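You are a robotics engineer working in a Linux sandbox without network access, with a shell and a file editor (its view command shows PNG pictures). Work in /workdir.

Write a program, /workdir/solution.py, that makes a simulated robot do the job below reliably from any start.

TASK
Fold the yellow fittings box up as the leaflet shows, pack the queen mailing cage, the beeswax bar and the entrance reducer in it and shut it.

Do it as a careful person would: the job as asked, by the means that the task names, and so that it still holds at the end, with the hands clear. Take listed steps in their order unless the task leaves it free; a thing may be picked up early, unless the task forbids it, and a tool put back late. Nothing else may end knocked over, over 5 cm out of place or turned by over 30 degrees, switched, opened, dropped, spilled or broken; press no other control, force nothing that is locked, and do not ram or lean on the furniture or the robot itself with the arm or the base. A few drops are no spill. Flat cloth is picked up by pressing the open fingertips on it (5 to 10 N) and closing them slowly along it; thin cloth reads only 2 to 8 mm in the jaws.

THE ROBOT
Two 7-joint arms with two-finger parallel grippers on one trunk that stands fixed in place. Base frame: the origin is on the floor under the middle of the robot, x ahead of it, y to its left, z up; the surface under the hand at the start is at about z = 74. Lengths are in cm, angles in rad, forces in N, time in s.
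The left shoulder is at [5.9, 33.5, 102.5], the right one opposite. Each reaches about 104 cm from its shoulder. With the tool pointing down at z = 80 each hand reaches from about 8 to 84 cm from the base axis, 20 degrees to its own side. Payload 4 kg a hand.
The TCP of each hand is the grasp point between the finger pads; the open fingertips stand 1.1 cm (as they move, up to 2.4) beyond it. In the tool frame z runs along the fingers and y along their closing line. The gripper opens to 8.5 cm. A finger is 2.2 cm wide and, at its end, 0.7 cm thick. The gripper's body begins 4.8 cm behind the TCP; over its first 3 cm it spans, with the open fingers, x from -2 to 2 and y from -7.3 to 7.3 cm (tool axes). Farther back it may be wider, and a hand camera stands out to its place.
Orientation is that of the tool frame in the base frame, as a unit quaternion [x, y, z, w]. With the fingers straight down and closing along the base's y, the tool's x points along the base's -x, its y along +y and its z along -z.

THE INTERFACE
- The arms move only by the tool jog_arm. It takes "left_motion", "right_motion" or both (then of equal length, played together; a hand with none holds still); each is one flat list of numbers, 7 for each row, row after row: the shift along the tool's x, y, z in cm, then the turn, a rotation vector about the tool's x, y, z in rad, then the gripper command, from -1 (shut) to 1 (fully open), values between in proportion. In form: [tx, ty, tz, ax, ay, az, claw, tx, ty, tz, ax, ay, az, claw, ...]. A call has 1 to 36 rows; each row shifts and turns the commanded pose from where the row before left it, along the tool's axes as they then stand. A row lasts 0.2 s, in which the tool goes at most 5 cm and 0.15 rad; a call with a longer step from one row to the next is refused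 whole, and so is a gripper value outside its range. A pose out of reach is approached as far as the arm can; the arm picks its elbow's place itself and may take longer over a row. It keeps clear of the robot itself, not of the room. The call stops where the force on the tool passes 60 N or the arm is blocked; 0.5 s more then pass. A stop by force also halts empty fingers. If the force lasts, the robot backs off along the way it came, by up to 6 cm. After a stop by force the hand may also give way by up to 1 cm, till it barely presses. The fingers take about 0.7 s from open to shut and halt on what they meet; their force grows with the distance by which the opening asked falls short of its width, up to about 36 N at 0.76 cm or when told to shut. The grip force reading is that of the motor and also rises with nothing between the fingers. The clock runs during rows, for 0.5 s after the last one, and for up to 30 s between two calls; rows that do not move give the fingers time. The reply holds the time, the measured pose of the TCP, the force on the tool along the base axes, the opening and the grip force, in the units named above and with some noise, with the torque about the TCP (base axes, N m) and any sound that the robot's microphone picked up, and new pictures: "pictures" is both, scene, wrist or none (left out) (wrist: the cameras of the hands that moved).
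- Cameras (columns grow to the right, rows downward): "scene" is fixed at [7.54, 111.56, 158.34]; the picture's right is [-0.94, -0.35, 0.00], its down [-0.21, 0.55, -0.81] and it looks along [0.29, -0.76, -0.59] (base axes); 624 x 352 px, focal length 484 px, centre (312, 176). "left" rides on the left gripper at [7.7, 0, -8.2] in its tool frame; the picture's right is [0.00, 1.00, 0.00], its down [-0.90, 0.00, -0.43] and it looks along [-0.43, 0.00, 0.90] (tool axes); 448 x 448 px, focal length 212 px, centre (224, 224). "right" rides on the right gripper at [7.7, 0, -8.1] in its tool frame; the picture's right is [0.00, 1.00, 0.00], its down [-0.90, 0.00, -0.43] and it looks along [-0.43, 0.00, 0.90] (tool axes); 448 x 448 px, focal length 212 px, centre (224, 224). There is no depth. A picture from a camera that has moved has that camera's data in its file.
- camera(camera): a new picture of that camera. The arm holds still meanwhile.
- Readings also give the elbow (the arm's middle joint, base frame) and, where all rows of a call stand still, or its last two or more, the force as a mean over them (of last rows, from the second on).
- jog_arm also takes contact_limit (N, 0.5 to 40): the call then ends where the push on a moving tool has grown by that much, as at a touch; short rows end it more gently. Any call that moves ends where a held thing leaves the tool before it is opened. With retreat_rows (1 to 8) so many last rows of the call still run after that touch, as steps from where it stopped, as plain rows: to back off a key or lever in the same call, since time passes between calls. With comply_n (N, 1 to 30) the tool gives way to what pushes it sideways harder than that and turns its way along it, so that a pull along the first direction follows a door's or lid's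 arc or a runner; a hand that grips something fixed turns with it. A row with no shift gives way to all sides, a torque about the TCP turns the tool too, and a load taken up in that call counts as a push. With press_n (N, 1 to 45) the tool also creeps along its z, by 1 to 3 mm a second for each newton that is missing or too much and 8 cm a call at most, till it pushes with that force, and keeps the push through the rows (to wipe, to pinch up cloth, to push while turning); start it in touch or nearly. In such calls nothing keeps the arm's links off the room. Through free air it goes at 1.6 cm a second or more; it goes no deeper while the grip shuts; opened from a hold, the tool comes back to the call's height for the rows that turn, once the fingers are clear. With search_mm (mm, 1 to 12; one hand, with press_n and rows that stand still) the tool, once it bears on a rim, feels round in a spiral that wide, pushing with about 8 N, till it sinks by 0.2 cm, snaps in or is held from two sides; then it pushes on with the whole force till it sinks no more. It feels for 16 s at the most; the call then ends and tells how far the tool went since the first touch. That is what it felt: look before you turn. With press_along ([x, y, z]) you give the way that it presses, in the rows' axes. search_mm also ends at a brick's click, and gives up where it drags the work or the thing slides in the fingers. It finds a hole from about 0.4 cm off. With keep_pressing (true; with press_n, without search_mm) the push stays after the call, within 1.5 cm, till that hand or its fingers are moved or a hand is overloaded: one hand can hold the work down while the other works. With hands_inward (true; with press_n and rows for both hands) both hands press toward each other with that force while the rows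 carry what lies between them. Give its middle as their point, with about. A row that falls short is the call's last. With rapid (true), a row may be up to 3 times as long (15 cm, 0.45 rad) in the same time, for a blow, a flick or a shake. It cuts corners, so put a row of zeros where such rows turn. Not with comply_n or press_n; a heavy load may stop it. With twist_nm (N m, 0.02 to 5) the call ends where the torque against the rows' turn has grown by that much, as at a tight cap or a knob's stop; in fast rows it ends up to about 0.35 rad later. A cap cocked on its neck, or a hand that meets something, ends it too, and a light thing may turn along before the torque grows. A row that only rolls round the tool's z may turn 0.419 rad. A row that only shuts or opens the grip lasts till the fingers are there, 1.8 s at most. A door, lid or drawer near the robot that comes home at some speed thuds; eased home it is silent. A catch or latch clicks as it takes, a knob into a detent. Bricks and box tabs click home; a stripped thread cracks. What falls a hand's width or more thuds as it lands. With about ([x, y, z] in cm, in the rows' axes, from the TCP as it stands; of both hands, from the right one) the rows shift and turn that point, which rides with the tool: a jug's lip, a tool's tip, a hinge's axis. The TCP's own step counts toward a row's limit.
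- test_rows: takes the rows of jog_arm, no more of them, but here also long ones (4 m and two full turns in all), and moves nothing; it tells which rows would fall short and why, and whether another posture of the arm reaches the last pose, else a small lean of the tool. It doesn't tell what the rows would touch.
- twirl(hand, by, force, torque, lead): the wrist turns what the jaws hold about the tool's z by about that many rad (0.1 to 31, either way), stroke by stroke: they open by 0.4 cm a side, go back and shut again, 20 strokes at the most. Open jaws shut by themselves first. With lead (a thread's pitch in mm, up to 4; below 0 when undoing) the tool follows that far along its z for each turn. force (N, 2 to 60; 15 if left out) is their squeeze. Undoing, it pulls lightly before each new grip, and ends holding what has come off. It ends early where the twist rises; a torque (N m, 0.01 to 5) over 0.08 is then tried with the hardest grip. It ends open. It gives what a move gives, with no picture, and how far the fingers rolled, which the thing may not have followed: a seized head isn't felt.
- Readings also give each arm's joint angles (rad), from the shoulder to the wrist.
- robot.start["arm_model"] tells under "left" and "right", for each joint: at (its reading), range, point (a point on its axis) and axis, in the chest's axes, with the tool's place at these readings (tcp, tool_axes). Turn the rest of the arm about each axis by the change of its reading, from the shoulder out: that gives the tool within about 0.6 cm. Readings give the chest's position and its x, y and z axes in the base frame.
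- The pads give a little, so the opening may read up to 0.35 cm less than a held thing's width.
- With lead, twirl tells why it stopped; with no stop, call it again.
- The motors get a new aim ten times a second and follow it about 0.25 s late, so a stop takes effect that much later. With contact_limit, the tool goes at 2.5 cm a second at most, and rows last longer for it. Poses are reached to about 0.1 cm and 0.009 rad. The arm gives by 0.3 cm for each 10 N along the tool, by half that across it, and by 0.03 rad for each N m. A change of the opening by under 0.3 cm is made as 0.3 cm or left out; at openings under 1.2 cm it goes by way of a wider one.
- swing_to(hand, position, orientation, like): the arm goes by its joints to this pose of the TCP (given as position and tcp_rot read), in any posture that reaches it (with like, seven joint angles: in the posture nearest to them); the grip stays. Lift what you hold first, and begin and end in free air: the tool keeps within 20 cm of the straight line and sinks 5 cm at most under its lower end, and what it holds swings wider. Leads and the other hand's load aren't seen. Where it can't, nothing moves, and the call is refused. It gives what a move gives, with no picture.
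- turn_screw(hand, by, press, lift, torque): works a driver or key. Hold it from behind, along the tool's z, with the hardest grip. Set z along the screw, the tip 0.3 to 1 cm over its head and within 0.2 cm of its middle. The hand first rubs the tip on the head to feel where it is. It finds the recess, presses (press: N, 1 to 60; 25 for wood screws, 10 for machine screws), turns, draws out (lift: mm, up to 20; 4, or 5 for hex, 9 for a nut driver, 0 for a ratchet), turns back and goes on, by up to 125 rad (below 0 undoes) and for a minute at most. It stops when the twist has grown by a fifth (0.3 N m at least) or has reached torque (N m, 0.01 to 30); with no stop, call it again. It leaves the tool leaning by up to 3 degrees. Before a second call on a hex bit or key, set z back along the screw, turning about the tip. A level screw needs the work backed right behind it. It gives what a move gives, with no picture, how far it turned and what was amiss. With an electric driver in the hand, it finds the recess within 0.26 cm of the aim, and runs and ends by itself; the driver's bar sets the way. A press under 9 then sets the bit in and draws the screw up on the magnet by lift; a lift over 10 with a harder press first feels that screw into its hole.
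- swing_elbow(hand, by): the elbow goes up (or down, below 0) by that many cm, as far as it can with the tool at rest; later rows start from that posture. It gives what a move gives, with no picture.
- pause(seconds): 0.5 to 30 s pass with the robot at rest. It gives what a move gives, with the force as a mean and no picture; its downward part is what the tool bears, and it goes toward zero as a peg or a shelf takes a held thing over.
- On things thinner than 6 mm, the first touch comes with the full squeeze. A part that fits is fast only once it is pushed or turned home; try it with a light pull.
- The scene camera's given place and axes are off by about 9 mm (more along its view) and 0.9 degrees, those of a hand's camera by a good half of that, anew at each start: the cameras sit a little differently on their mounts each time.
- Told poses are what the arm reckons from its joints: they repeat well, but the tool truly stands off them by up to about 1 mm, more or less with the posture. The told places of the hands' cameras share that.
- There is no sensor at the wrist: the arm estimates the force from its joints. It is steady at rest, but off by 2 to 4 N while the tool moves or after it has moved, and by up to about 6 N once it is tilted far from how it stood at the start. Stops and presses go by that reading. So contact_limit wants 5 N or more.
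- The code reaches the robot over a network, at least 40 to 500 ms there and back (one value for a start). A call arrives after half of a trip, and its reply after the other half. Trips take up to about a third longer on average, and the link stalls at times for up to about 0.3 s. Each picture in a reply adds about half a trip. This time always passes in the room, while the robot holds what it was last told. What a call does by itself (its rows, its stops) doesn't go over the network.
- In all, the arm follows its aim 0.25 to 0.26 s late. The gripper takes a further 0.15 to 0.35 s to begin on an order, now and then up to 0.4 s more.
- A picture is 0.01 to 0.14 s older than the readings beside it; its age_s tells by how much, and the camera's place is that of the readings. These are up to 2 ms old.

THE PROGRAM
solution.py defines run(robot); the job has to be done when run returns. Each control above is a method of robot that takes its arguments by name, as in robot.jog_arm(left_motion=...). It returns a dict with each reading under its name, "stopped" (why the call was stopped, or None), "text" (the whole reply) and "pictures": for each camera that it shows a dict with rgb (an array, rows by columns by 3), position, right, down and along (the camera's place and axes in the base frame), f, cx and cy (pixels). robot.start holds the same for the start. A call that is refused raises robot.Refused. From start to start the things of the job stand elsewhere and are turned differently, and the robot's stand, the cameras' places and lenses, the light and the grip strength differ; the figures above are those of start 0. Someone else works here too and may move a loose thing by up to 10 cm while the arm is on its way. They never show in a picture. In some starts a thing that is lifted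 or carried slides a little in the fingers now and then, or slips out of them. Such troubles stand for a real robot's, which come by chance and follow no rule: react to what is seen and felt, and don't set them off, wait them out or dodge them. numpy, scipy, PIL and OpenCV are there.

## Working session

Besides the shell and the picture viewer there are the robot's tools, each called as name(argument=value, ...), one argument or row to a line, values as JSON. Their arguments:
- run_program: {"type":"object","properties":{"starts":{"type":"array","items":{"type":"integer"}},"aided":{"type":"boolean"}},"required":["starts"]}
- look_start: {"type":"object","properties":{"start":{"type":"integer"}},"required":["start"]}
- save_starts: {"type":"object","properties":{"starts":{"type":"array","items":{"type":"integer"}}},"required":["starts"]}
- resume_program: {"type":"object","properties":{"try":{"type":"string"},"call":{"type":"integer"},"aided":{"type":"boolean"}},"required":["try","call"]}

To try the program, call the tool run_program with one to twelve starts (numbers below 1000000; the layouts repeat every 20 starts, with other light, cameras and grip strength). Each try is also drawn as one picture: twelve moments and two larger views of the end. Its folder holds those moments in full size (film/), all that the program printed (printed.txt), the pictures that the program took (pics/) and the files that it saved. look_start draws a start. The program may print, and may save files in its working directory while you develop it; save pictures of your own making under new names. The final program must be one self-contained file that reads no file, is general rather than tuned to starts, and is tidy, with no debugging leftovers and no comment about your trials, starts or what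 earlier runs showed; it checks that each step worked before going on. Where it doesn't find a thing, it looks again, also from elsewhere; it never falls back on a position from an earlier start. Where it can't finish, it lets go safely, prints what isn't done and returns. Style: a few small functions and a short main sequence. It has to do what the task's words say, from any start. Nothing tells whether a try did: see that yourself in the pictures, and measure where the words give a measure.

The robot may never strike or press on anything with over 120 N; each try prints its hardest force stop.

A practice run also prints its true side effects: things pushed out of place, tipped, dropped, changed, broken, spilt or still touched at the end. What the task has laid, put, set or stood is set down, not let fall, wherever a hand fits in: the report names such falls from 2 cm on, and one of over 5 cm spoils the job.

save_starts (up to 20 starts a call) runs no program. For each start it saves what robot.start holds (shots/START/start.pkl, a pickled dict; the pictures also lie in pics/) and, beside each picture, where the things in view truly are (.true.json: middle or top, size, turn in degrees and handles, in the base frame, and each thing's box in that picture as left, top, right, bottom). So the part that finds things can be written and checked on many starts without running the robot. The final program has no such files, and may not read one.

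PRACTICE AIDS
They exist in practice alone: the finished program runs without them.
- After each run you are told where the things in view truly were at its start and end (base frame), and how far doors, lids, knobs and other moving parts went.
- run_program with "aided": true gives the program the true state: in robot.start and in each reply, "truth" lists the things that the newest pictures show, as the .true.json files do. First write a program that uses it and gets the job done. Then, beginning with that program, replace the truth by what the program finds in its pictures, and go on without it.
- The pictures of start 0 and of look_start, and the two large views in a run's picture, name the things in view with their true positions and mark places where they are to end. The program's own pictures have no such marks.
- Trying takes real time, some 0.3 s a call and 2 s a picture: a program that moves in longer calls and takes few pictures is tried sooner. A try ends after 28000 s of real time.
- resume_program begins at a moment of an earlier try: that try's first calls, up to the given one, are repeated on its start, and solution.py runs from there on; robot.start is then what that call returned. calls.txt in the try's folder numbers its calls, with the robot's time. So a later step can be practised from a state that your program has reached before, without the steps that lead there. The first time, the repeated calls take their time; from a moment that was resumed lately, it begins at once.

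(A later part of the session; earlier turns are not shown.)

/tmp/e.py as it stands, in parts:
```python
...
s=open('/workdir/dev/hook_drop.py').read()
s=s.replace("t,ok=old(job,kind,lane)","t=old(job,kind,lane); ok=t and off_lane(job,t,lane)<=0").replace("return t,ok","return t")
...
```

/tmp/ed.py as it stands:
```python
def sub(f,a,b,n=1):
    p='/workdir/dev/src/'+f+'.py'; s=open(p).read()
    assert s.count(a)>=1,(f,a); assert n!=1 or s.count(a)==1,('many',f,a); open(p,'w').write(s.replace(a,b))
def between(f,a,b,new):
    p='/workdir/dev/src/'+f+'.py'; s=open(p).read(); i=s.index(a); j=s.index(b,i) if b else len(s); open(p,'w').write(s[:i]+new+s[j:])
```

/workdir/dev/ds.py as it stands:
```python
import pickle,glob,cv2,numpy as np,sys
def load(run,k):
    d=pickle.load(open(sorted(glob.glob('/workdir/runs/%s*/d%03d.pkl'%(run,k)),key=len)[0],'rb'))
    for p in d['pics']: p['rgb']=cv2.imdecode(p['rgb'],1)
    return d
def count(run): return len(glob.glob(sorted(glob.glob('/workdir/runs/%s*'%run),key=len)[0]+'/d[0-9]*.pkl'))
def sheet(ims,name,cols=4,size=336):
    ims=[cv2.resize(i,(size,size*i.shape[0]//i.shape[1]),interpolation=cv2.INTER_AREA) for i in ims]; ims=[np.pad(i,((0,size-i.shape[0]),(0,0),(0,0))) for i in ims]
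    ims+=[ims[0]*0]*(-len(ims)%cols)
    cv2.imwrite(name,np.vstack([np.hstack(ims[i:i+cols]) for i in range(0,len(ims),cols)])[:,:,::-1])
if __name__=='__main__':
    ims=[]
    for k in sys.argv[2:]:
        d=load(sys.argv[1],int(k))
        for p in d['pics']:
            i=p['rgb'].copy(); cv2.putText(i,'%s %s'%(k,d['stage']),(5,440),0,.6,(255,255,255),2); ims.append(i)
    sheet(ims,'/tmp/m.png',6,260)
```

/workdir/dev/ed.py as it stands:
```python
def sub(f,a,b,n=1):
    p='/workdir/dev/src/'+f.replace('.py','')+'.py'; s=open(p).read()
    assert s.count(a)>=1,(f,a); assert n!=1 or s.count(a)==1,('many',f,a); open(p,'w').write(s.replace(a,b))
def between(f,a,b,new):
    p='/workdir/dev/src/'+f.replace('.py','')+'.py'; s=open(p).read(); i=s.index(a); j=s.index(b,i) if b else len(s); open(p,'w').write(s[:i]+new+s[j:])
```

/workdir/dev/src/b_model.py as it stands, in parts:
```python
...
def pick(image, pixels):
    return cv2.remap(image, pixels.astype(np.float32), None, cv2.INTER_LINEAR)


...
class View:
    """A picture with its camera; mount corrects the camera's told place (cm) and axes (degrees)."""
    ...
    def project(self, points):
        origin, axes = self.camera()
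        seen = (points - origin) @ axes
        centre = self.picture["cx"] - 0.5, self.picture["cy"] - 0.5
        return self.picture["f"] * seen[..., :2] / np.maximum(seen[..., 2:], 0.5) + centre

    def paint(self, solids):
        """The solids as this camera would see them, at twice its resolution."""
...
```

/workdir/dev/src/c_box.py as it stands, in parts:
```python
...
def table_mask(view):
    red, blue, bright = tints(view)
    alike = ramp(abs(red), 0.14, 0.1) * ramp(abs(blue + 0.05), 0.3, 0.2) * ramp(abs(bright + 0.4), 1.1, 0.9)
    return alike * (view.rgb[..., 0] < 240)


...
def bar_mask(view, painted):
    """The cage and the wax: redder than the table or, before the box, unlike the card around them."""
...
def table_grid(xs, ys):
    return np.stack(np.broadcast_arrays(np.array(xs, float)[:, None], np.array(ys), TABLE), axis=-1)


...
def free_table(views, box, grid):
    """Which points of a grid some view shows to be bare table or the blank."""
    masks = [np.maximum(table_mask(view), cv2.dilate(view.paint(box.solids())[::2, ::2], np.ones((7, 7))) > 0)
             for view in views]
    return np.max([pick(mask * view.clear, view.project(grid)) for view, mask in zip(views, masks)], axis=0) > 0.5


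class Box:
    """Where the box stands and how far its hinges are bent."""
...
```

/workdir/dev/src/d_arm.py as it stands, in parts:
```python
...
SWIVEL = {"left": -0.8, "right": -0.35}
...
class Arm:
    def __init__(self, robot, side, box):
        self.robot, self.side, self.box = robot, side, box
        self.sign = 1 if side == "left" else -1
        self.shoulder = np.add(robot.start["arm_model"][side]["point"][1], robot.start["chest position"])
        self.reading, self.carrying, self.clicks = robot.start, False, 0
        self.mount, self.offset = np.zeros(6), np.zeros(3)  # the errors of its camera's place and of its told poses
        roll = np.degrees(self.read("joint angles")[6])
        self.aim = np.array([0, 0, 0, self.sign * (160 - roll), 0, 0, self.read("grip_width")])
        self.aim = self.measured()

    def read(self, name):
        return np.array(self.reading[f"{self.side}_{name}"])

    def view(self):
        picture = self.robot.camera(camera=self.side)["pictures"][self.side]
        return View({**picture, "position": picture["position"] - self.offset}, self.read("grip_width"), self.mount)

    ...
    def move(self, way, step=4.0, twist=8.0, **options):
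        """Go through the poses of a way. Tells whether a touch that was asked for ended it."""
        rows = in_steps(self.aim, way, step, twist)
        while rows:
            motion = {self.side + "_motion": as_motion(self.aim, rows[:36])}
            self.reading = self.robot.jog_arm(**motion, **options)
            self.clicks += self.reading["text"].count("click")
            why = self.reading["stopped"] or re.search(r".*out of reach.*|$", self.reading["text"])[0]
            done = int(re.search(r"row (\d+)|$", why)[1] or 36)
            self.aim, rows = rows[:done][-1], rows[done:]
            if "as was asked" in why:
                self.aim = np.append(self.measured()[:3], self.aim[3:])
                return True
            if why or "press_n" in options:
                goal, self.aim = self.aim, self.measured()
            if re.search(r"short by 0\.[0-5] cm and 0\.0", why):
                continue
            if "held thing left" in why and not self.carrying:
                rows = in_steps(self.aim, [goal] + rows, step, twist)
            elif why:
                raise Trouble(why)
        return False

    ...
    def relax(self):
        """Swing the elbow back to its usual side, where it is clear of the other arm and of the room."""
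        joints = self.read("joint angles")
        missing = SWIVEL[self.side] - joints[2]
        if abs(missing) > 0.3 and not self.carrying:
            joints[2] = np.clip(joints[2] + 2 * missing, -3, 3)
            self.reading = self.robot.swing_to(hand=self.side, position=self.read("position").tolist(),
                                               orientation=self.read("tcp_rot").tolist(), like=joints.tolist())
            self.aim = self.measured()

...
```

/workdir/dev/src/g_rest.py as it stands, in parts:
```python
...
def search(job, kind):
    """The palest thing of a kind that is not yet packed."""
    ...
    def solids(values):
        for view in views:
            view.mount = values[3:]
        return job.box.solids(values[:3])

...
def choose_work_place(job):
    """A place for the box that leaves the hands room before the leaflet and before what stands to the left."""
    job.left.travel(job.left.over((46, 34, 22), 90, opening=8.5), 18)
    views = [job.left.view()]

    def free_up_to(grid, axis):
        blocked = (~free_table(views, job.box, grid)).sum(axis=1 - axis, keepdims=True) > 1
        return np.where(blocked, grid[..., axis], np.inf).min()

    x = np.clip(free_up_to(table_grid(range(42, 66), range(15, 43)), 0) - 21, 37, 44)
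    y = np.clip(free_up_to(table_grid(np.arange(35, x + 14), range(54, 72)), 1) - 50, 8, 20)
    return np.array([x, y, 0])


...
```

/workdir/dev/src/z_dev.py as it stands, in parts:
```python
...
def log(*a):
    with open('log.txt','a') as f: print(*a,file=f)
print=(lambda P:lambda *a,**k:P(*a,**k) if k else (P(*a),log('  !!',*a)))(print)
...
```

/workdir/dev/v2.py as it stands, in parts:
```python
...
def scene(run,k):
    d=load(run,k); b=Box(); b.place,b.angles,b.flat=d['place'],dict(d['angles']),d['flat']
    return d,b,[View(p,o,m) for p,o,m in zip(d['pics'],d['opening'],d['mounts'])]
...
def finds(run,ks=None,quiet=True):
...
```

View /workdir/runs/072_start422/film.png

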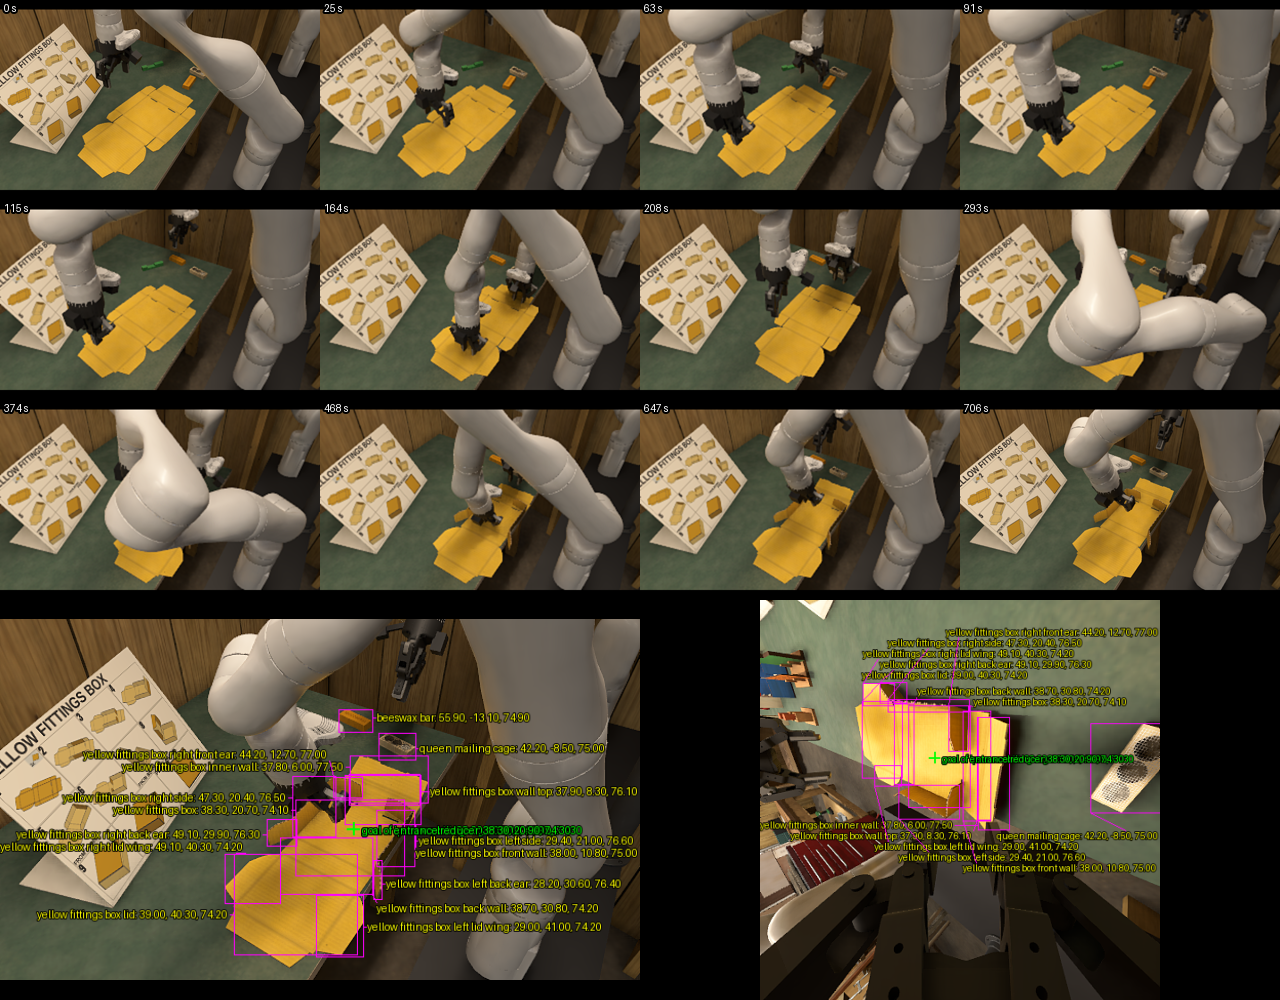

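```bash
cd /workdir; awk '$3=="r" && $1>=249 && $1<=296' runs/072_start422/moves.txt | cut -c1-170; for r in runs/*_start2 runs/*_start102 runs/*_start302; do [ -f $r/log.txt ] && echo $r $(grep -h "work \[" $r/log.txt) $(tail -2 $r/log.txt | head -1); done; grep -h "work \[" runs/072*/log.txt runs/062*/log.txt
```

```text
249 travel r tip [ -0.01 -19.92  11.01] F [ 1. -1.  0.] w 3.00  [19.69, -15.91, 138.4] [0.922, 0.545, 0.157, 1.726, -0.099, 0.88, 0.808]
251 travel r tip [ -0.03 -19.89  10.99] F [-1. -1. -1.] w 3.00  [26.7, -21.92, 137.4] [0.518, 0.599, -0.45, 1.707, 0.318, 0.915, 0.438]
254 pry_up r tip [  0.01 -19.9    0.86] F [0. 1. 1.] w 3.00  [30.6, -17.49, 132.9] [0.581, 0.77, -0.36, 1.791, 0.414, 0.66, 0.356]
255 touch r tip [ -0.01 -19.96  -0.03] F [-1.  1.  1.] w 3.00 touch [31.0, -17.09, 132.4] [0.586, 0.785, -0.349, 1.798, 0.422, 0.637, 0.351]
256 pry_up r tip [ -0.05 -18.76   0.03] F [ -1. -18.   7.] w 3.00  [30.9, -15.99, 131.81] [0.618, 0.805, -0.346, 1.74, 0.414, 0.693, 0.335]
257 pry_up r tip [ -0.09 -13.41   7.93] F [ 1. -2.  1.] w 3.00  [28.5, -16.49, 133.99] [0.654, 0.731, -0.41, 1.56, 0.342, 0.922, 0.353]
258 pry_up r tip [ -0.09 -20.39   9.34] F [-0.  1.  0.] w 3.00  [27.1, -21.59, 137.09] [0.522, 0.613, -0.433, 1.745, 0.326, 0.853, 0.429]
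259 rise r tip [ -0.08 -20.34  11.06] F [-1.  0. -1.] w 3.00  [26.42, -22.2, 137.69] [0.515, 0.586, -0.445, 1.723, 0.311, 0.899, 0.443]
260 travel r tip [  3.95 -18.43  11.84] F [-1.  0.  0.] w 0.00 touch [31.58, -37.3, 135.59] [-0.14, 0.674, -0.752, 2.042, -0.541, 0.298, 0.127]
263 grip r tip [  3.95 -18.45  11.85] F [-1.  0.  0.] w 1.48  [31.51, -37.39, 135.6] [-0.141, 0.674, -0.754, 2.042, -0.541, 0.297, 0.127]
264 let_go r tip [  3.2  -18.41  14.09] F [0. 1. 0.] w 1.48 touch [29.42, -37.2, 137.2] [-0.148, 0.613, -0.759, 2.035, -0.543, 0.365, 0.101]
267 rise r tip [  3.19 -18.39  22.  ] F [-0.  2. -1.] w 1.48  [22.5, -36.39, 140.98] [-0.161, 0.421, -0.737, 1.934, -0.536, 0.614, -0.021]
268 travel r tip [  5.92 -14.16  21.99] F [ 0. -1.  0.] w 8.47  [34.59, -23.89, 131.97] [0.335, 0.806, -0.991, 1.229, 0.649, 1.429, 1.887]
270 travel r tip [  5.85 -14.21  22.  ] F [-0. -0.  0.] w 8.47  [25.41, -18.19, 136.8] [0.677, 0.621, -0.225, 1.248, 0.131, 1.286, 2.243]
279 travel r tip [ -0.13 -19.86  11.03] F [1. 0. 0.] w 2.95  [19.81, -15.9, 138.41] [0.916, 0.546, 0.154, 1.723, -0.11, 0.881, 0.815]
281 travel r tip [ -0.06 -19.81  10.97] F [ 1. -1.  0.] w 2.95  [26.41, -21.61, 137.5] [0.534, 0.595, -0.424, 1.703, 0.29, 0.906, 0.459]
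284 pry_up r tip [ -0.07 -19.82   0.81] F [ 0. -1.  1.] w 2.95  [30.5, -17.2, 132.88] [0.593, 0.77, -0.339, 1.785, 0.38, 0.653, 0.386]
285 touch r tip [ -0.07 -19.91  -0.02] F [ 0. -0.  1.] w 2.95 touch [30.7, -16.81, 132.5] [0.599, 0.782, -0.328, 1.791, 0.389, 0.632, 0.379]
286 pry_up r tip [  0.06 -18.81   0.  ] F [  0. -20.   6.] w 2.95  [30.7, -15.72, 131.81] [0.632, 0.803, -0.323, 1.735, 0.384, 0.688, 0.363]
287 pry_up r tip [  0.03 -13.49   7.92] F [ 1. -4. -1.] w 2.95  [28.3, -16.1, 133.91] [0.667, 0.733, -0.384, 1.545, 0.316, 0.929, 0.379]
288 pry_up r tip [ -0.09 -20.33   9.36] F [ 1. -0. -0.] w 2.95  [26.9, -21.19, 137.01] [0.539, 0.614, -0.407, 1.733, 0.302, 0.857, 0.454]
289 rise r tip [ -0.05 -20.35  10.96] F [ 1. -1. -2.] w 2.95  [26.3, -21.8, 137.6] [0.531, 0.59, -0.419, 1.712, 0.288, 0.902, 0.466]
290 travel r tip [  4.07 -18.31  11.98] F [-2.  1.  0.] w 0.00 touch [31.82, -37.4, 135.4] [-0.141, 0.681, -0.749, 2.039, -0.607, 0.298, 0.152]
294 grip r tip [  4.1  -18.32  11.97] F [-2.  1.  0.] w 1.48  [31.82, -37.4, 135.4] [-0.141, 0.681, -0.749, 2.04, -0.607, 0.298, 0.152]
295 let_go r tip [  3.7  -19.55  13.92] F [-1.  1.  2.] w 1.48 touch [29.49, -38.0, 137.0] [-0.182, 0.62, -0.752, 2.044, -0.602, 0.372, 0.141]
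runs/048_start2 work [44 20 0] foot [64.94 58.03 87.3 ] [76.51 17.65 87.3 ] 169 look27 [44.86 20.72 -2.64] moved [0. 0. 0.] FBE=-35 NBE=-38 NFE=-37 FFE=-35
runs/049_start2 work [44. 20. 0.] FAILED fold up the near side
runs/050_start2 work [44. 20. 0.] FAILED crease the near wing
runs/051_start2 work [44. 20. 0.] [-0.02 -0.32 0. ] 276 roll the front wall ov: FW=3/1,WT=7/12(35 q0.60) FW=18/16,WT=11/13(37 q0.58)
runs/056_start2 work [44. 20. 0.] [-0.03 -0.31 0. ] DONE
   work [44. 20.  0.] [ 0.01 -0.1   0.  ]
   work [42. 20.  0.] [0.01 0.05 0.  ]
   work [37. 20.  0.] [-0.08 -0.15  0.  ]
   work [44. 15.  0.] [-0.28  0.07  0.  ]
   work [44. 20.  0.] [-0.08 -0.04  0.  ]
   work [40. 20.  0.] [-0.07 -0.14  0.  ]
   work [44. 20.  0.] [-0.05 -0.09  0.  ]
   work [44. 20.  0.] [ 0.12 -0.16  0.  ]
   work [44. 15.  0.] [-0.05 -0.09  0.  ]
   work [44. 20.  0.] [-0.   -0.08  0.  ]
   work [40. 20.  0.] [-0.16  0.12  0.  ]
   work [44. 20.  0.] [-0.1  -0.07  0.  ]
   work [44. 15.  0.] [ 0.1  -0.19  0.  ]
   work [44. 15.  0.] [-0.03 -0.17  0.  ]
   work [37. 20.  0.] [-0.15 -0.25  0.  ]
   work [37. 20.  0.] [ 0.01 -0.02  0.  ]
   work [44. 15.  0.] [-0.05  0.05  0.  ]
   work [44. 16.  0.] [ 0.06 -0.12  0.  ]
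   work [44. 20.  0.] [-0.16  0.01  0.  ]
   work [44. 20.  0.] [ 0.1  -0.07  0.  ]
```

```bash
cd /workdir; cat > /tmp/el.py <<'EOF'
import re,sys,glob,numpy as np
for r in sorted(sum([glob.glob('/workdir/runs/'+q) for q in sys.argv[1:]],[])):
    try: L=open(r+'/moves.txt').read().splitlines(); log=open(r+'/log.txt').read()
    except: continue
    st=[(int(m[1]),m[2]) for m in re.finditer(r'^(\d+) ([a-z][^:]*):',log,re.M)]
    best={}
    for l in L:
        n=int(l.split()[0]); B=re.findall(r'\[([^\]]*)\]',l)
        if l.split()[2]!='r': continue
        e=eval(B[2]); s=[x for k,x in st if k<n]; s=s[-1][:9] if s else '?'
        if e[1]<best.get(s,[0,0])[1]: best[s]=e
    print(r[14:],re.search(r'work \[([^\]]*)\]|$',log)[1],' '.join('%s(%.0f %.0f %.0f)'%(s,*e) for s,e in best.items() if e[1]<-32))
EOF
python3 /tmp/el.py '056_*' '062_*' '072_*'; ls shots 2>/dev/null | head -30 | tr '\n' ' '; ls -d start*
```

```text
056_start14 44. 20.  0. survey th(27 -34 139) clear the(40 -39 126) roll the (38 -35 130)
056_start15 44. 20.  0. survey th(20 -42 141) clear the(37 -38 131) roll the (39 -36 128) shut the (35 -32 133)
056_start16 38. 20.  0. survey th(28 -34 138) clear the(36 -37 132) roll the (32 -38 135) pack the (28 -33 139) shut the (38 -35 130)
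056_start17 44. 15.  0. survey th(25 -46 138) clear the(36 -37 132) roll the (38 -37 130) pack the (23 -36 141)
056_start18 44. 20.  0. survey th(26 -38 139) clear the(36 -37 132) roll the (39 -36 128) pack the (19 -34 143)
056_start19 44. 20.  0. survey th(26 -40 139) clear the(36 -37 132) roll the (39 -37 128)
056_start2 44. 20.  0. survey th(28 -37 138) clear the(36 -38 132) roll the (39 -34 128) shut the (34 -33 133)
062_start205 40. 20.  0. survey th(26 -43 138) clear the(40 -39 126) roll the (38 -36 129)
062_start207 44. 20.  0. survey th(28 -36 138) clear the(35 -37 133) roll the (39 -36 128)
062_start208 44. 15.  0. survey th(20 -38 142) clear the(36 -37 132) roll the (39 -41 127) pack the (33 -34 135) shut the (40 -37 127)
062_start210 44. 15.  0. survey th(20 -39 142) clear the(31 -34 136) roll the (39 -42 127) pack the (32 -33 135) shut the (32 -33 136)
062_start212 37. 20.  0. clear the(35 -37 133) roll the (39 -38 128)
062_start216 37. 20.  0. survey th(29 -33 138) clear the(36 -37 132) roll the (38 -34 130)
062_start223 44. 15.  0. survey th(24 -50 137) clear the(37 -38 131) roll the (38 -38 129) pack the (39 -36 128)
062_start237 44. 16.  0. survey th(21 -51 138) clear the(36 -37 132) roll the (39 -42 127) pack the (32 -33 135) shut the (33 -35 134)
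062_start254 44. 20.  0. survey th(29 -33 138) clear the(40 -39 126) roll the (39 -36 128)
062_start269 44. 20.  0. survey th(29 -33 138) clear the(34 -36 133)
072_start420 44. 20.  0. survey th(28 -34 139) clear the(36 -37 132) roll the (40 -38 126) pack the (37 -38 130) shut the (44 -38 119)
072_start421 42. 20.  0. survey th(18 -36 143) clear the(38 -38 130) roll the (34 -38 134) pack the (38 -38 130)
072_start422 37. 20.  0. clear the(38 -38 130) roll the (30 -38 137)
072_start423 44. 15.  0. survey th(20 -50 138) clear the(37 -38 131) roll the (38 -37 129) pack the (38 -38 129)
072_start424 44. 20.  0. survey th(27 -39 139) clear the(36 -37 131) roll the (39 -35 128) pack the (38 -38 130)
072_start425 40. 20.  0. survey th(28 -36 138) clear the(40 -39 126) roll the (40 -41 127) pack the (38 -38 130)
072_start426 44. 20.  0. survey th(27 -36 139) clear the(36 -37 132) pack the (37 -38 130) shut the (45 -38 118)
072_start427 44. 20.  0. survey th(25 -36 140) clear the(36 -37 132) roll the (34 -38 133) pack the (38 -38 130)
072_start428 44. 15.  0. survey th(23 -50 137) clear the(34 -36 134) roll the (39 -41 127) pack the (38 -39 129)
072_start429 44. 20.  0. clear the(34 -36 134) roll the (39 -34 128) pack the (37 -38 130)
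0 1 10 11 12 13 14 15 16 17 18 19 2 3 4 5 6 7 8 9 start0
```

```bash
cd /workdir; python3 -c "
from PIL import Image
import glob
P=sorted(glob.glob('runs/072_start422/pics/*.png')); print([p.split('/')[-1] for p in P[:14]])
A=[Image.open(p).convert('RGB') for p in ['runs/072_start422/pics/000_scene.png']+[p for p in P if 'left' in p][:9]]
W=Image.new('RGB',(1500,900)); W.paste(A[0].resize((1064,600)),(0,0))
for i,a in enumerate(A[5:10]): W.paste(a.resize((300,300)),(300*i,600))
W.save('/tmp/m.png')"
```

```text
['000_left.png', '000_right.png', '000_scene.png', '001_left.png', '002_right.png', '008_left.png', '009_right.png', '015_left.png', '020_left.png', '024_left.png', '031_left.png', '037_left.png', '041_right.png', '043_right.png']
```

View /tmp/m.png

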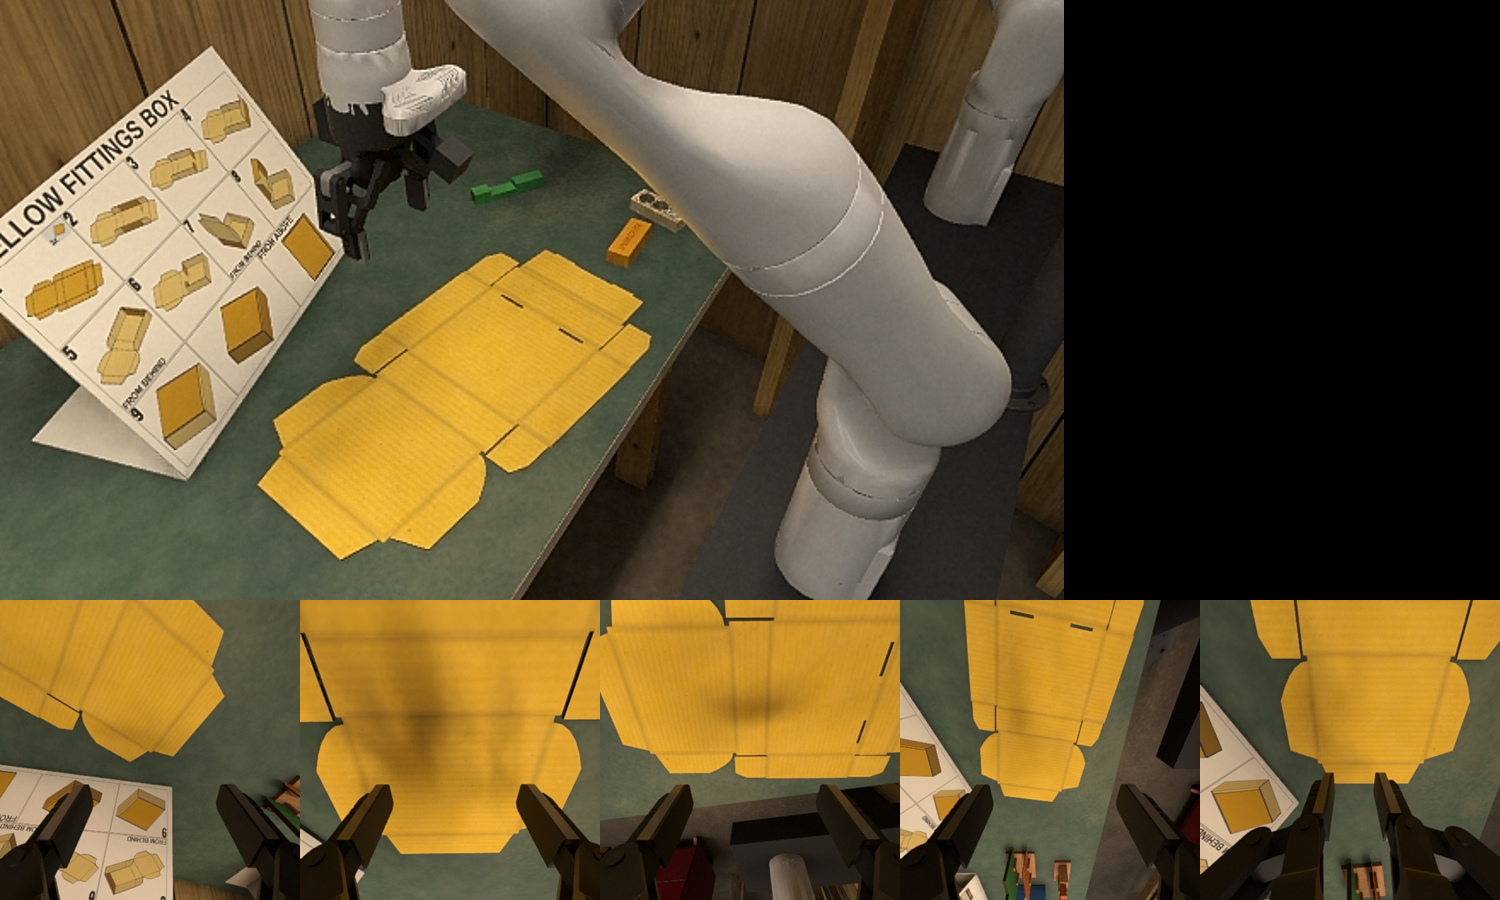

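```bash
cd /workdir; cat > /tmp/t2.py <<'EOF'
exec(open('/workdir/dev/v2.py').read())
import json,re,os
from PIL import Image
exec(re.search(r'def choose_work_place.*?\n\n\n',open('/workdir/dev/src/g_rest.py').read(),re.S)[0]) if 0 else 0
def wp(run):
    d=load(run,1); R=glob.glob('/workdir/runs/'+run)[0]; log=open(R+'/log.txt').read()
    m=re.findall(r'calib \[([^\]]*)\] err [^\]]*\] \[([^\]]*)\]',log)[-2]
    b=Box(); b.place=np.array(m[0].split(),float); mount=np.array(m[1].split(),float)
    for p in sorted(glob.glob(R+'/pics/0*_left.png')):
        j=json.load(open(p[:-3]+'json'))
        if np.linalg.norm(np.array(j['position'][:2])-[46,26.3])<2 and j['right'][0]<-.9: break
    else: return
    pic={k:np.array(v) if isinstance(v,list) else v for k,v in j.items()}; pic['rgb']=np.array(Image.open(p).convert('RGB'))
    return View(pic,8.5,mount),b,log
if __name__=='__main__':
  ims=[]
  for run in sys.argv[1:]:
    v,b,log=wp(run); im=cv2.resize(v.picture['rgb'],None,fx=1.5,fy=1.5)
    for g in (table_grid(range(42, 66), range(15, 43)),):
        f=free_table([v],b,g)
        for p,ok in zip(v.project(g).reshape(-1,2),f.ravel()): cv2.circle(im,(int(p[0]*1.5),int(p[1]*1.5)),1,(0,0,255) if ok else (255,0,0),-1)
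    ims+=[im,np.uint8(np.dstack([255*table_mask(v)*v.clear]*3))]
  sheet(ims,'/tmp/m.png',4,400)
EOF
python3 /tmp/t2.py 072_start422 056_start2 062_start212 062_start216
```

```text
(no output)
```

View /tmp/m.png

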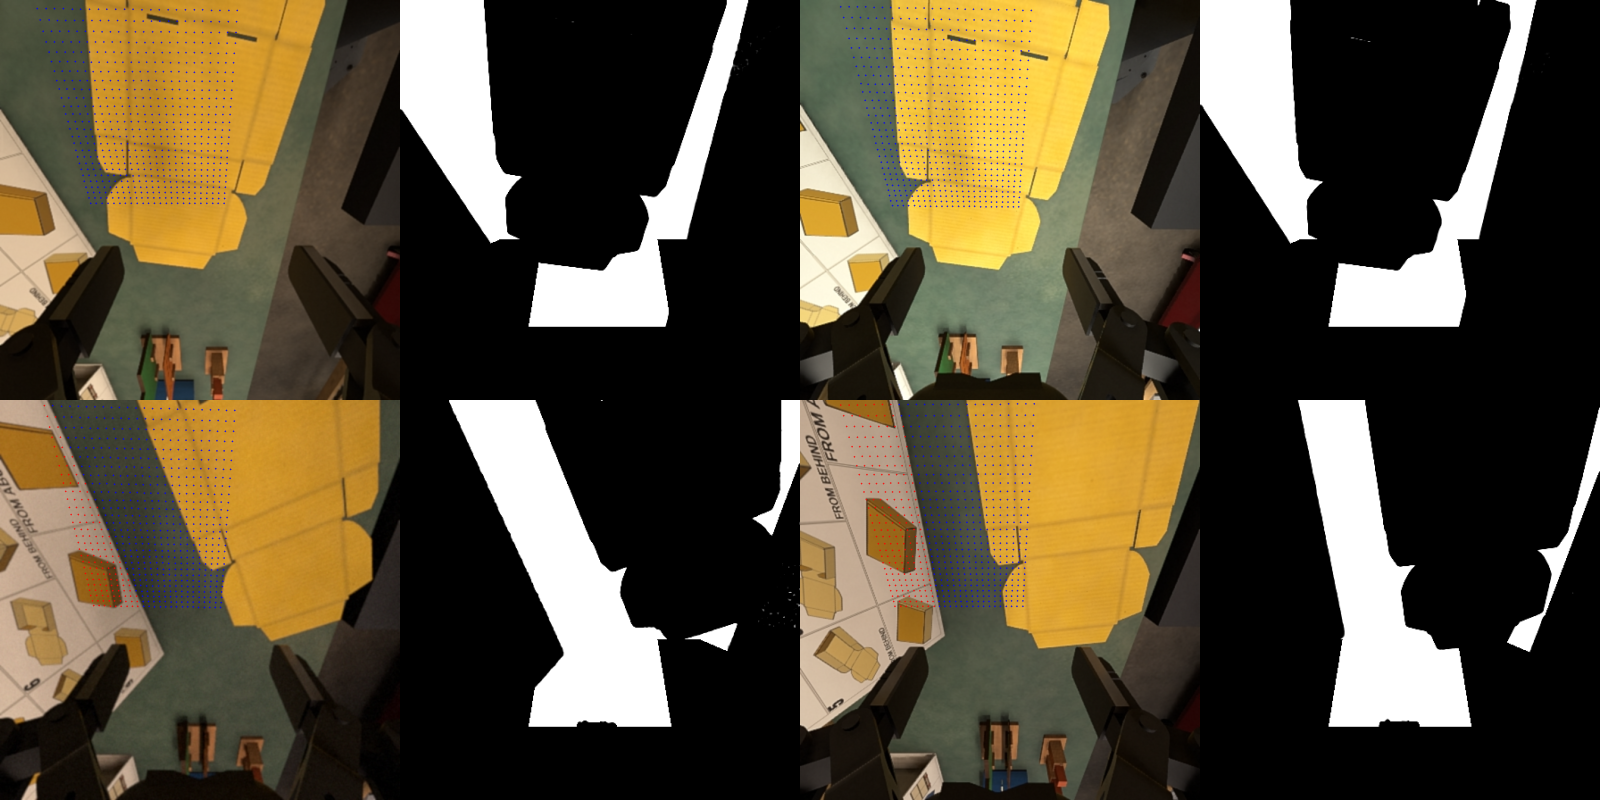

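```bash
cd /workdir; cat > /tmp/e.py <<'EOF'
exec(open('/workdir/dev/ed.py').read())
sub('g_rest.py','''    views = [job.left.view()]

    def free_up_to(grid, axis):
        blocked = (~free_table(views, job.box, grid)).sum(axis=1 - axis, keepdims=True) > 1
''','''    view = job.left.view()

    def free_up_to(grid, axis):
        seen = pick(view.clear, view.project(grid)) > 0.99
        blocked = (seen & ~free_table([view], job.box, grid)).sum(axis=1 - axis, keepdims=True) > 1
''')
sub('d_arm.py','''self.reading, self.carrying, self.clicks = robot.start, False, 0
''','''self.reading, self.carrying, self.clicks, self.swivel = robot.start, False, 0, SWIVEL[side]
''')
sub('d_arm.py','missing = SWIVEL[self.side] - joints[2]','missing = self.swivel - joints[2]')
sub('d_arm.py','''            if re.search(r"short by''','''            if re.search("(upper arm|elbow|forearm) on something outside", why):
                self.swivel = SWIVEL[self.side] - 0.6 * self.sign  # the elbow is kept farther in from now on
            if re.search(r"short by''')
EOF
python3 /tmp/e.py; grep -h "blocked" runs/*/log.txt runs/*/printed.txt | grep -o "blocked[^;]*" | sort | uniq -c; for s in 0 1 3 4 5 6 7 8 9; do echo == $s; grep "pack the" runs/072_start42$s/log.txt | cut -c1-215 | sed 's/pack the //; s/ => TROUBLE/ T/'; done
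```

```text
      6 blocked
      6 blocked (hand on the other arm)
     22 blocked (upper arm on something outside)
== 0
459 queen mailing: 54:q0.2b0.6 55:q0.1b0.2 T
480 queen mailing: WALL[] 57: LANE[none |] 58:q0.2b0.1 59:q0.0b0.2 61:q0.2 LANE[-0.1 0.3 ok | q(-0.0 0.1 z1.3 a0 t0)]
517 beeswax bar: 62:b0.1 63:b0.1 T
541 beeswax bar: WALL[ b(0.0 -11.5 z3.3 a-0 t37) caught] 67:q0.4 LANE[none |] 68:b0.1 69:b0.2 T
583 beeswax bar: WALL[] 72:q0.4b0.2 LANE[none |] 73:b0.2 74:b0.2 76:q0.3b0.2 LANE[0.4 0.3 ok | b(0.3 0.1 z1.2 a-0 t0)]
620 entrance redu: 77: 78:e0.1 79:e0.2 T
648 entrance redu: WALL[ e(0.2 0.0 z1.2 a0 t0)] 82:e0.0 LANE[0.2 0.0 ok | e(0.2 0.0 z1.2 a0 t0)]
== 1
468 queen mailing: 54:q0.1b0.2 55:q0.1 T
494 queen mailing: WALL[ q(0.1 -9.6 z4.0 a0 t57) caught] 59:q0.1 LANE[none | q(2.5 -15.9 z1.0 a-90 t0)] 60:q0.0b0.2 61:q0.2b0.2 63:q0.1 LANE[-0.3 0.5 ok | q(-0.2 0.5 z1.3 a0 t0)]
534 beeswax bar: 64:b0.2 65:b0.2 T
558 beeswax bar: WALL[ b(0.2 -10.6 z3.5 a-0 t44) caught] 69:q0.3b!42,5 LANE[none |] 70:b0.3 71:q0.7b0.1 73:q0.4b0.1 LANE[0.2 0.3 ok | b(0.2 0.2 z1.2 a-1 t0)]
598 entrance redu: 74:e0.1 75:e0.1 T
621 entrance redu: WALL[ e(0.1 -3.3 z4.0 a-1 t31) caught] 79:e!37,5 LANE[none |] 80:e0.0 81:e0.1 83:e0.2 LANE[0.1 0.2 ok | e(0.0 0.3 z1.2 a0 t0)]
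== 3
504 queen mailing: 59:q0.5b0.5 60:q0.6b0.5 T
530 queen mailing: WALL[ q(-0.2 -7.4 z6.1 a-1 t0) T
547 queen mailing: WALL[] 64:q0.5 LANE[none | q(-1.9 -13.1 z1.6 a-26 t90)] 65:b0.4 66:b0.5 67: 68:b0.6 69:b0.5 70:q0.9 71: T
588 queen mailing: WALL[] 73:q!38,-0 LANE[none | q(-0.5 -13.9 z1.6 a-45 t90)] 74:b0.5 75:b0.5 76:q0.5 77: T
622 queen mailing: WALL[ q(-2.8 -14.0 z1.6 a-45 t90)] 79:q!38,-0 LANE[none | q(-0.5 -14.0 z1.6 a-45 t90)] 80:q0.5b0.5 81:b0.4 82:q0.5 83:q!40,2b0.6 84:b0.4 85:q0.6 86: 87:b0.2 89:q!38,-0b0.3 LANE[-0.1 0.1 o
671 beeswax bar: 90: 91: 92:q0.4b0.1 93:q!40,2 94: 95:q0.9 96: T
695 beeswax bar: 98:q0.4 99: T
708 beeswax bar: 101: 102: 103:b0.2 104: 105: 106:q0.5 107: T
731 beeswax bar: 109: 110: 111:q0.5b0.2 112:q!40,2 113: 114:q0.5 115: T
752 beeswax bar: 117:q0.5 118: T
765 beeswax bar: 120: 121: 122:q0.5b0.2 123: T
784 beeswax bar: 125:q0.5 126: 127:q0.4b0.1 128: 129: 130:q0.5 131: T
805 beeswax bar: 133: 134: 135:b0.1 136: 137: 138:q0.9 139: T
FAILED beeswax bar
== 4
472 queen mailing: 56:q0.2b0.3 57:q0.3b!46,-15 T
501 queen mailing: WALL[ q(-0.1 0.3 z1.3 a-1 t0)] 60:q0.2 LANE[2.4 0.4 off | q(2.2 0.3 z1.3 a-1 t0)] 61:q0.1 63:q0.2 LANE[-0.1 0.4 ok | q(-0.2 0.3 z1.3 a0 t0)]
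532 beeswax bar: 64:b0.3 65:b0.1 T
559 beeswax bar: WALL[ b(-0.1 0.2 z1.2 a-0 t0)] 68:q0.2 LANE[none | b(-2.4 0.2 z1.2 a-0 t0)] 69: 70: 71:q0.2 72: 73: 74:q!39,22 75:b0.1 76:q0.2b0.3 78:q0.2 LANE[none | b(0.1 0.0 z1.2 a-0 t0)]
606 entrance redu: 79:e!60,-14 80:e0.1 T
630 entrance redu: WALL[ e(-0.1 -2.7 z3.8 a-0 t29) caught] 84:e0.2 LANE[none | e(-2.4 -15.9 z0.9 a90 t0)] 85:e0.2 86:e0.1 88:e0.0 LANE[-0.1 0.1 ok | e(-0.1 0.1 z1.2 a-0 t0)]
== 5
507 queen mailing: 57:q0.4b0.1 58:q0.2 T
533 queen mailing: WALL[ q(-0.1 -12.2 z1.0 a-14 t0) caught] 62: LANE[none |] 63:q0.2b0.1 64:q0.3 66:q0.1 LANE[-0.3 0.3 ok | q(-0.3 0.2 z1.3 a0 t0)]
573 beeswax bar: 67:b0.1 68:b0.1 T
599 beeswax bar: WALL[ b(0.5 -2.4 z1.2 a1 t0)] 71:q0.2b0.3 LANE[-1.6 -2.2 off | b(-1.8 -2.4 z1.2 a1 t0)] 72:q0.2 T
626 beeswax bar: WALL[ b(0.5 -2.4 z1.2 a1 t0)] 74:q0.2b0.3 LANE[-1.6 -2.2 off | b(-1.8 -2.4 z1.2 a1 t0)] 75:q0.2 T
653 beeswax bar: WALL[ b(0.5 -2.4 z1.2 a1 t0)] 77:q0.2b0.3 LANE[-1.7 -2.2 off | b(-1.8 -2.4 z1.2 a1 t0)] 78:q0.2 T
680 beeswax bar: WALL[ b(0.5 -2.4 z1.2 a1 t0)] 80:q0.2 LANE[none | b(-1.8 -2.4 z1.2 a1 t0)] 81: 82: 83:q0.4 84: 85: 86:q0.6 87:q0.4b0.1 T
718 beeswax bar: WALL[ b(0.5 -2.4 z1.2 a1 t0)] 89:q0.2 LANE[none | b(-1.8 -2.4 z1.2 a1 t0)] 90: 91: 92:q0.4 93: 94: 95:q0.5 96:q0.3b0.2 97:q0.2 T
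760 beeswax bar: WALL[ b(0.5 -2.5 z1.2 a1 t0)] 99:q0.2b0.3 LANE[-1.6 -2.2 off | b(-1.8 -2.5 z1.2 a1 t0)] 100:q0.2 T
787 beeswax bar: WALL[ b(0.5 -2.4 z1.2 a1 t0)] 102:q0.2 LANE[none | b(-1.8 -2.4 z1.2 a1 t0)] 103: 104: 105:q0.4 106: 107: 108:q0.5 109:q0.4b0.2 T
FAILED beeswax bar
== 6
493 queen mailing: 57:q0.4b0.2 58:q0.2b0.3 T
512 queen mailing: 60:q0.5b0.2 61:q0.3b0.1 T
538 queen mailing: WALL[ q(-0.0 -3.6 z3.6 a-2 t38) caught] 65:q0.0 LANE[none |] 66:q0.1b0.2 67:q0.3b0.2 69:q0.2 LANE[-0.3 0.4 ok | q(-0.2 0.3 z1.3 a0 t0)]
583 beeswax bar: 70:b0.3 71:b0.0 T
606 beeswax bar: WALL[ b(0.0 -0.8 z1.2 a-0 t0)] 74:q0.2b0.3 LANE[-2.0 -0.7 off | b(-2.3 -0.8 z1.2 a-0 t0)] 75:q0.2 T
633 beeswax bar: WALL[ b(0.0 -0.8 z1.2 a-0 t0)] 77:q0.2b0.3 LANE[-2.0 -0.7 off | b(-2.3 -0.8 z1.2 a-0 t0)] 78:q0.3 T
658 beeswax bar: WALL[ b(0.0 -0.8 z1.2 a-0 t0)] 80:q0.2 LANE[none | b(-2.3 -0.8 z1.2 a-0 t0)] 81: 82: 83:q0.3 84: 85: 86:q0.4 87:q0.6b0.2 T
695 beeswax bar: WALL[ b(0.0 -0.8 z1.2 a-0 t0)] 89:q0.2b0.3 LANE[-2.0 -0.7 off | b(-2.3 -0.8 z1.2 a-0 t0)] 90:q0.3 T
720 beeswax bar: WALL[ b(0.0 -0.8 z1.2 a-0 t0)] 92:q0.2 LANE[none | b(-2.3 -0.8 z1.2 a-0 t0)] 93: 94: 95:q0.3 96: 97: 98:q0.4 99:q0.6b0.1 100:q0.3b0.2 102:q0.2b0.2 LANE[0.4 0.4 ok | b(0.2 0.3 z1.2 a-0 t0)]
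766 entrance redu: 103:e0.3 104:e0.1 T
791 entrance redu: WALL[ e(-0.0 -0.1 z1.2 a-0 t0)] 107:e0.2 LANE[0.2 -0.2 ok | e(-0.0 -0.1 z1.2 a-0 t0)]
== 7
503 queen mailing: 58:q0.2b0.3 59:q0.2 T
531 queen mailing: WALL[ q(-0.5 -11.6 z3.3 a6 t39) caught] 63: LANE[none |] 64:q0.1b0.2 65:q0.2b0.1 67: LANE[none | q(-0.1 0.4 z1.3 a-0 t0)]
571 beeswax bar: 68:b0.2 69:b0.1 T
597 beeswax bar: WALL[ b(0.1 -0.1 z1.2 a1 t0)] 72:q0.2 LANE[none | b(-2.2 -0.1 z1.2 a1 t0)] 73: 74: 75:q0.3 76: 77: 78:q!40,18 79:q0.3b0.1 80:q0.4 T
640 beeswax bar: WALL[ b(0.1 -0.1 z1.2 a1 t0)] 82:q0.3 LANE[none | b(-2.2 -0.1 z1.2 a1 t0)] 83: 84: 85:q0.3 86: 87: 88:q0.3 89:b0.2 90:q0.3 T
682 beeswax bar: WALL[ b(0.1 -0.1 z1.2 a1 t0)] 92:q0.3 LANE[none | b(-2.2 -0.1 z1.2 a1 t0)] 93: 94: 95:q0.3 96: 97: 98:q!40,22 99:q0.3b0.1 T
721 beeswax bar: WALL[ b(0.1 -0.1 z1.2 a1 t0)] 101:q0.3 LANE[none | b(-2.2 -0.1 z1.2 a1 t0)] 102: 103: 104:q0.3 105: 106: 107:q!40,22 108:b0.2 109:q0.4 T
763 beeswax bar: WALL[ b(0.1 -0.1 z1.2 a1 t0)] 111:q0.2 LANE[none | b(-2.2 -0.1 z1.2 a1 t0)] 112: 113: 114:q0.3 115: 116: 117:q!40,22 118:q0.3b0.2 119:q0.3 T
807 beeswax bar: WALL[ b(0.1 -0.1 z1.2 a1 t0)] 121:q0.3 LANE[none | b(-2.2 -0.1 z1.2 a1 t0)] 122: 123: 124:q0.3 125: 126: 127:q!40,22 128:q0.3b0.1 T
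846 beeswax bar: WALL[ b(0.1 -0.1 z1.2 a1 t0)] 130:q0.3 LANE[none | b(-2.2 -0.1 z1.2 a1 t0)] 131: 132: 133:q0.3 134: 135: 136:q!40,18 137:q0.3b0.1 138:q0.4 T
FAILED beeswax bar
== 8
486 queen mailing: 56:q0.2 57:q0.1 58:q0.1 59:q0.2b0.1 60:q0.2 T
521 queen mailing: WALL[ q(0.1 -10.7 z3.7 a10 t48) caught] 64:q0.1 LANE[none |] 65:q0.2 66:q0.2 67:q0.0 68:q0.2b0.1 69:q0.2 71:q0.2 LANE[-0.2 0.3 ok | q(-0.1 0.2 z1.3 a-0 t0)]
567 beeswax bar: 72: 73: 74:q0.3 75:b0.1 76:b0.1 T
599 beeswax bar: WALL[ b(0.0 -4.9 z4.0 a0 t48) caught] 80:q0.3 LANE[none |] 81:b0.3 82:b0.2 T
636 beeswax bar: WALL[] 84:q0.3 LANE[none |] 85:b0.2 86:b0.2 88:q0.2b0.1 LANE[0.2 0.3 ok | b(0.2 0.3 z1.2 a0 t0)]
673 entrance redu: 89:e0.2 90:e0.1 T
699 entrance redu: WALL[ e(0.1 -7.7 z6.0 a-0 t0) caught] 94:e0.1 LANE[none |] 95:e0.1 96:e0.1 98:e0.2 LANE[-0.0 0.2 ok | e(0.2 0.2 z1.2 a-0 t0)]
== 9
522 queen mailing: 60:q0.3 61:q0.3b0.5 62:q0.1 T
551 queen mailing: WALL[ q(-0.1 -0.2 z1.3 a1 t0)] 65:q!42,18 LANE[2.5 -1.6 off | q(2.2 -0.2 z1.3 a1 t0)] 66:q0.1 68:q0.2 LANE[-0.3 0.5 ok | q(-0.2 0.3 z1.3 a-0 t0)]
582 beeswax bar: 69: 70:b0.6 71:b0.2 T
611 beeswax bar: WALL[ b(0.1 0.2 z1.2 a0 t0)] 74:q0.3b0.2 LANE[-2.0 0.1 off | b(-2.2 0.2 z1.2 a0 t0)] 75:q0.3 T
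636 beeswax bar: WALL[ b(0.1 0.2 z1.2 a0 t0)] 77:q0.3b0.2 LANE[-2.0 0.1 off | b(-2.2 0.2 z1.2 a0 t0)] 78:q0.4b0.3 80:q0.2 LANE[none | b(0.2 -0.2 z1.2 a-1 t0)]
665 entrance redu: 81:e0.0 82:e0.1 T
691 entrance redu: WALL[ e(-0.1 -3.6 z4.0 a0 t32) caught] 86:e0.9 LANE[none |] 87:e0.1 88:e0.1 90:e0.1 LANE[0.0 0.2 ok | e(-0.0 0.3 z1.2 a0 t0)]
```

```bash
cd /workdir; cat > /tmp/t3.py <<'EOF'
exec(open('/workdir/dev/v2.py').read())
ims=[]
for run,k in eval(sys.argv[1]):
    run='072_start42%d'%run; finds(run,[k],False)
    d,b,V=scene(run,k); v=V[-1]; ims.append(v.picture['rgb'][40:360,64:384]); ims.append(np.uint8(np.dstack([255*bar_mask(v,v.paint(b.solids())[::2,::2])*v.clear]*3))[40:360,64:384])
sheet(ims,'/tmp/m.png',6,260)
EOF
python3 /tmp/t3.py "[(3,71),(3,77),(3,73),(4,68),(4,78),(5,72),(6,75),(7,72),(7,80),(7,67),(9,75),(9,80)]" | cut -c1-160
```

```text
start423 71  q-(1.0 1.79+0.71 s0.57) ?43,9-(8.7 1.70+0.48 s0.49) ?38,8-(5.8 1.22+0.23 s0.44)
start423 77  q-(0.8 1.73+0.73 s0.52) ?30,11-(13.7 1.17+0.14 s0.04) ?26,10-(15.7 1.23+0.00 s0.21) MISS q
start423 73  ?38,-0(1.7 2.00+0.71 s0.89 w0.23) ?49,17-(18.8 1.02+0.27 s0.25) ?29,11-(13.4 1.00+0.17 s0.40)
start424 68  q(0.2 1.85+0.71 s0.99 w-0.04) ?47,19-(1.8 1.35+0.40 s0.52) ?47,23-(3.5 1.16+0.25 s0.42) MISS b
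start424 78  q(0.2 1.83+0.64 s1.00 w-0.07) ?47,16-(4.2 1.51+0.64 s0.43) ?49,23-(2.7 1.50+0.41 s0.43) MISS b
start425 72  q(0.2 2.00+0.86 s0.94 w0.05) ?20,7-(20.2 1.25+0.25 s0.36) ?61,15-(18.3 1.19+0.21 s0.58) MISS b
start426 75  q(0.2 1.88+0.75 s1.00 w0.01) ?66,12-(21.0 1.31+0.17 s0.33) ?46,23-(3.8 1.20+0.50 s0.50) MISS b
start427 72  q(0.2 1.81+0.72 s1.00 w-0.02) ?48,16-(4.2 1.61+0.53 s0.31) ?48,20-(1.5 1.49+0.20 s0.24) MISS b
start427 80  q(0.4 1.74+0.80 s1.00 w-0.00) ?48,25-(5.8 1.33+0.58 s0.34) b-(1.1 1.42+0.58 s0.65) MISS b
start427 67  ?39,19-(1.9 1.70+0.64 s0.78) ?43,16-(5.6 1.10+0.52 s0.27) ?29,26-(11.8 1.06+0.15 s0.08) MISS q
start429 75  q(0.3 1.88+0.85 s1.00 w0.07) b-(0.4 1.45+0.74 s0.72) ?29,19-(10.3 1.31+0.36 s0.51) MISS b
start429 80  q(0.2 1.99+0.81 s1.00 w0.05) b-(1.4 1.62+0.67 s0.73) ?30,12-(12.7 1.25+0.22 s0.36) MISS b
```

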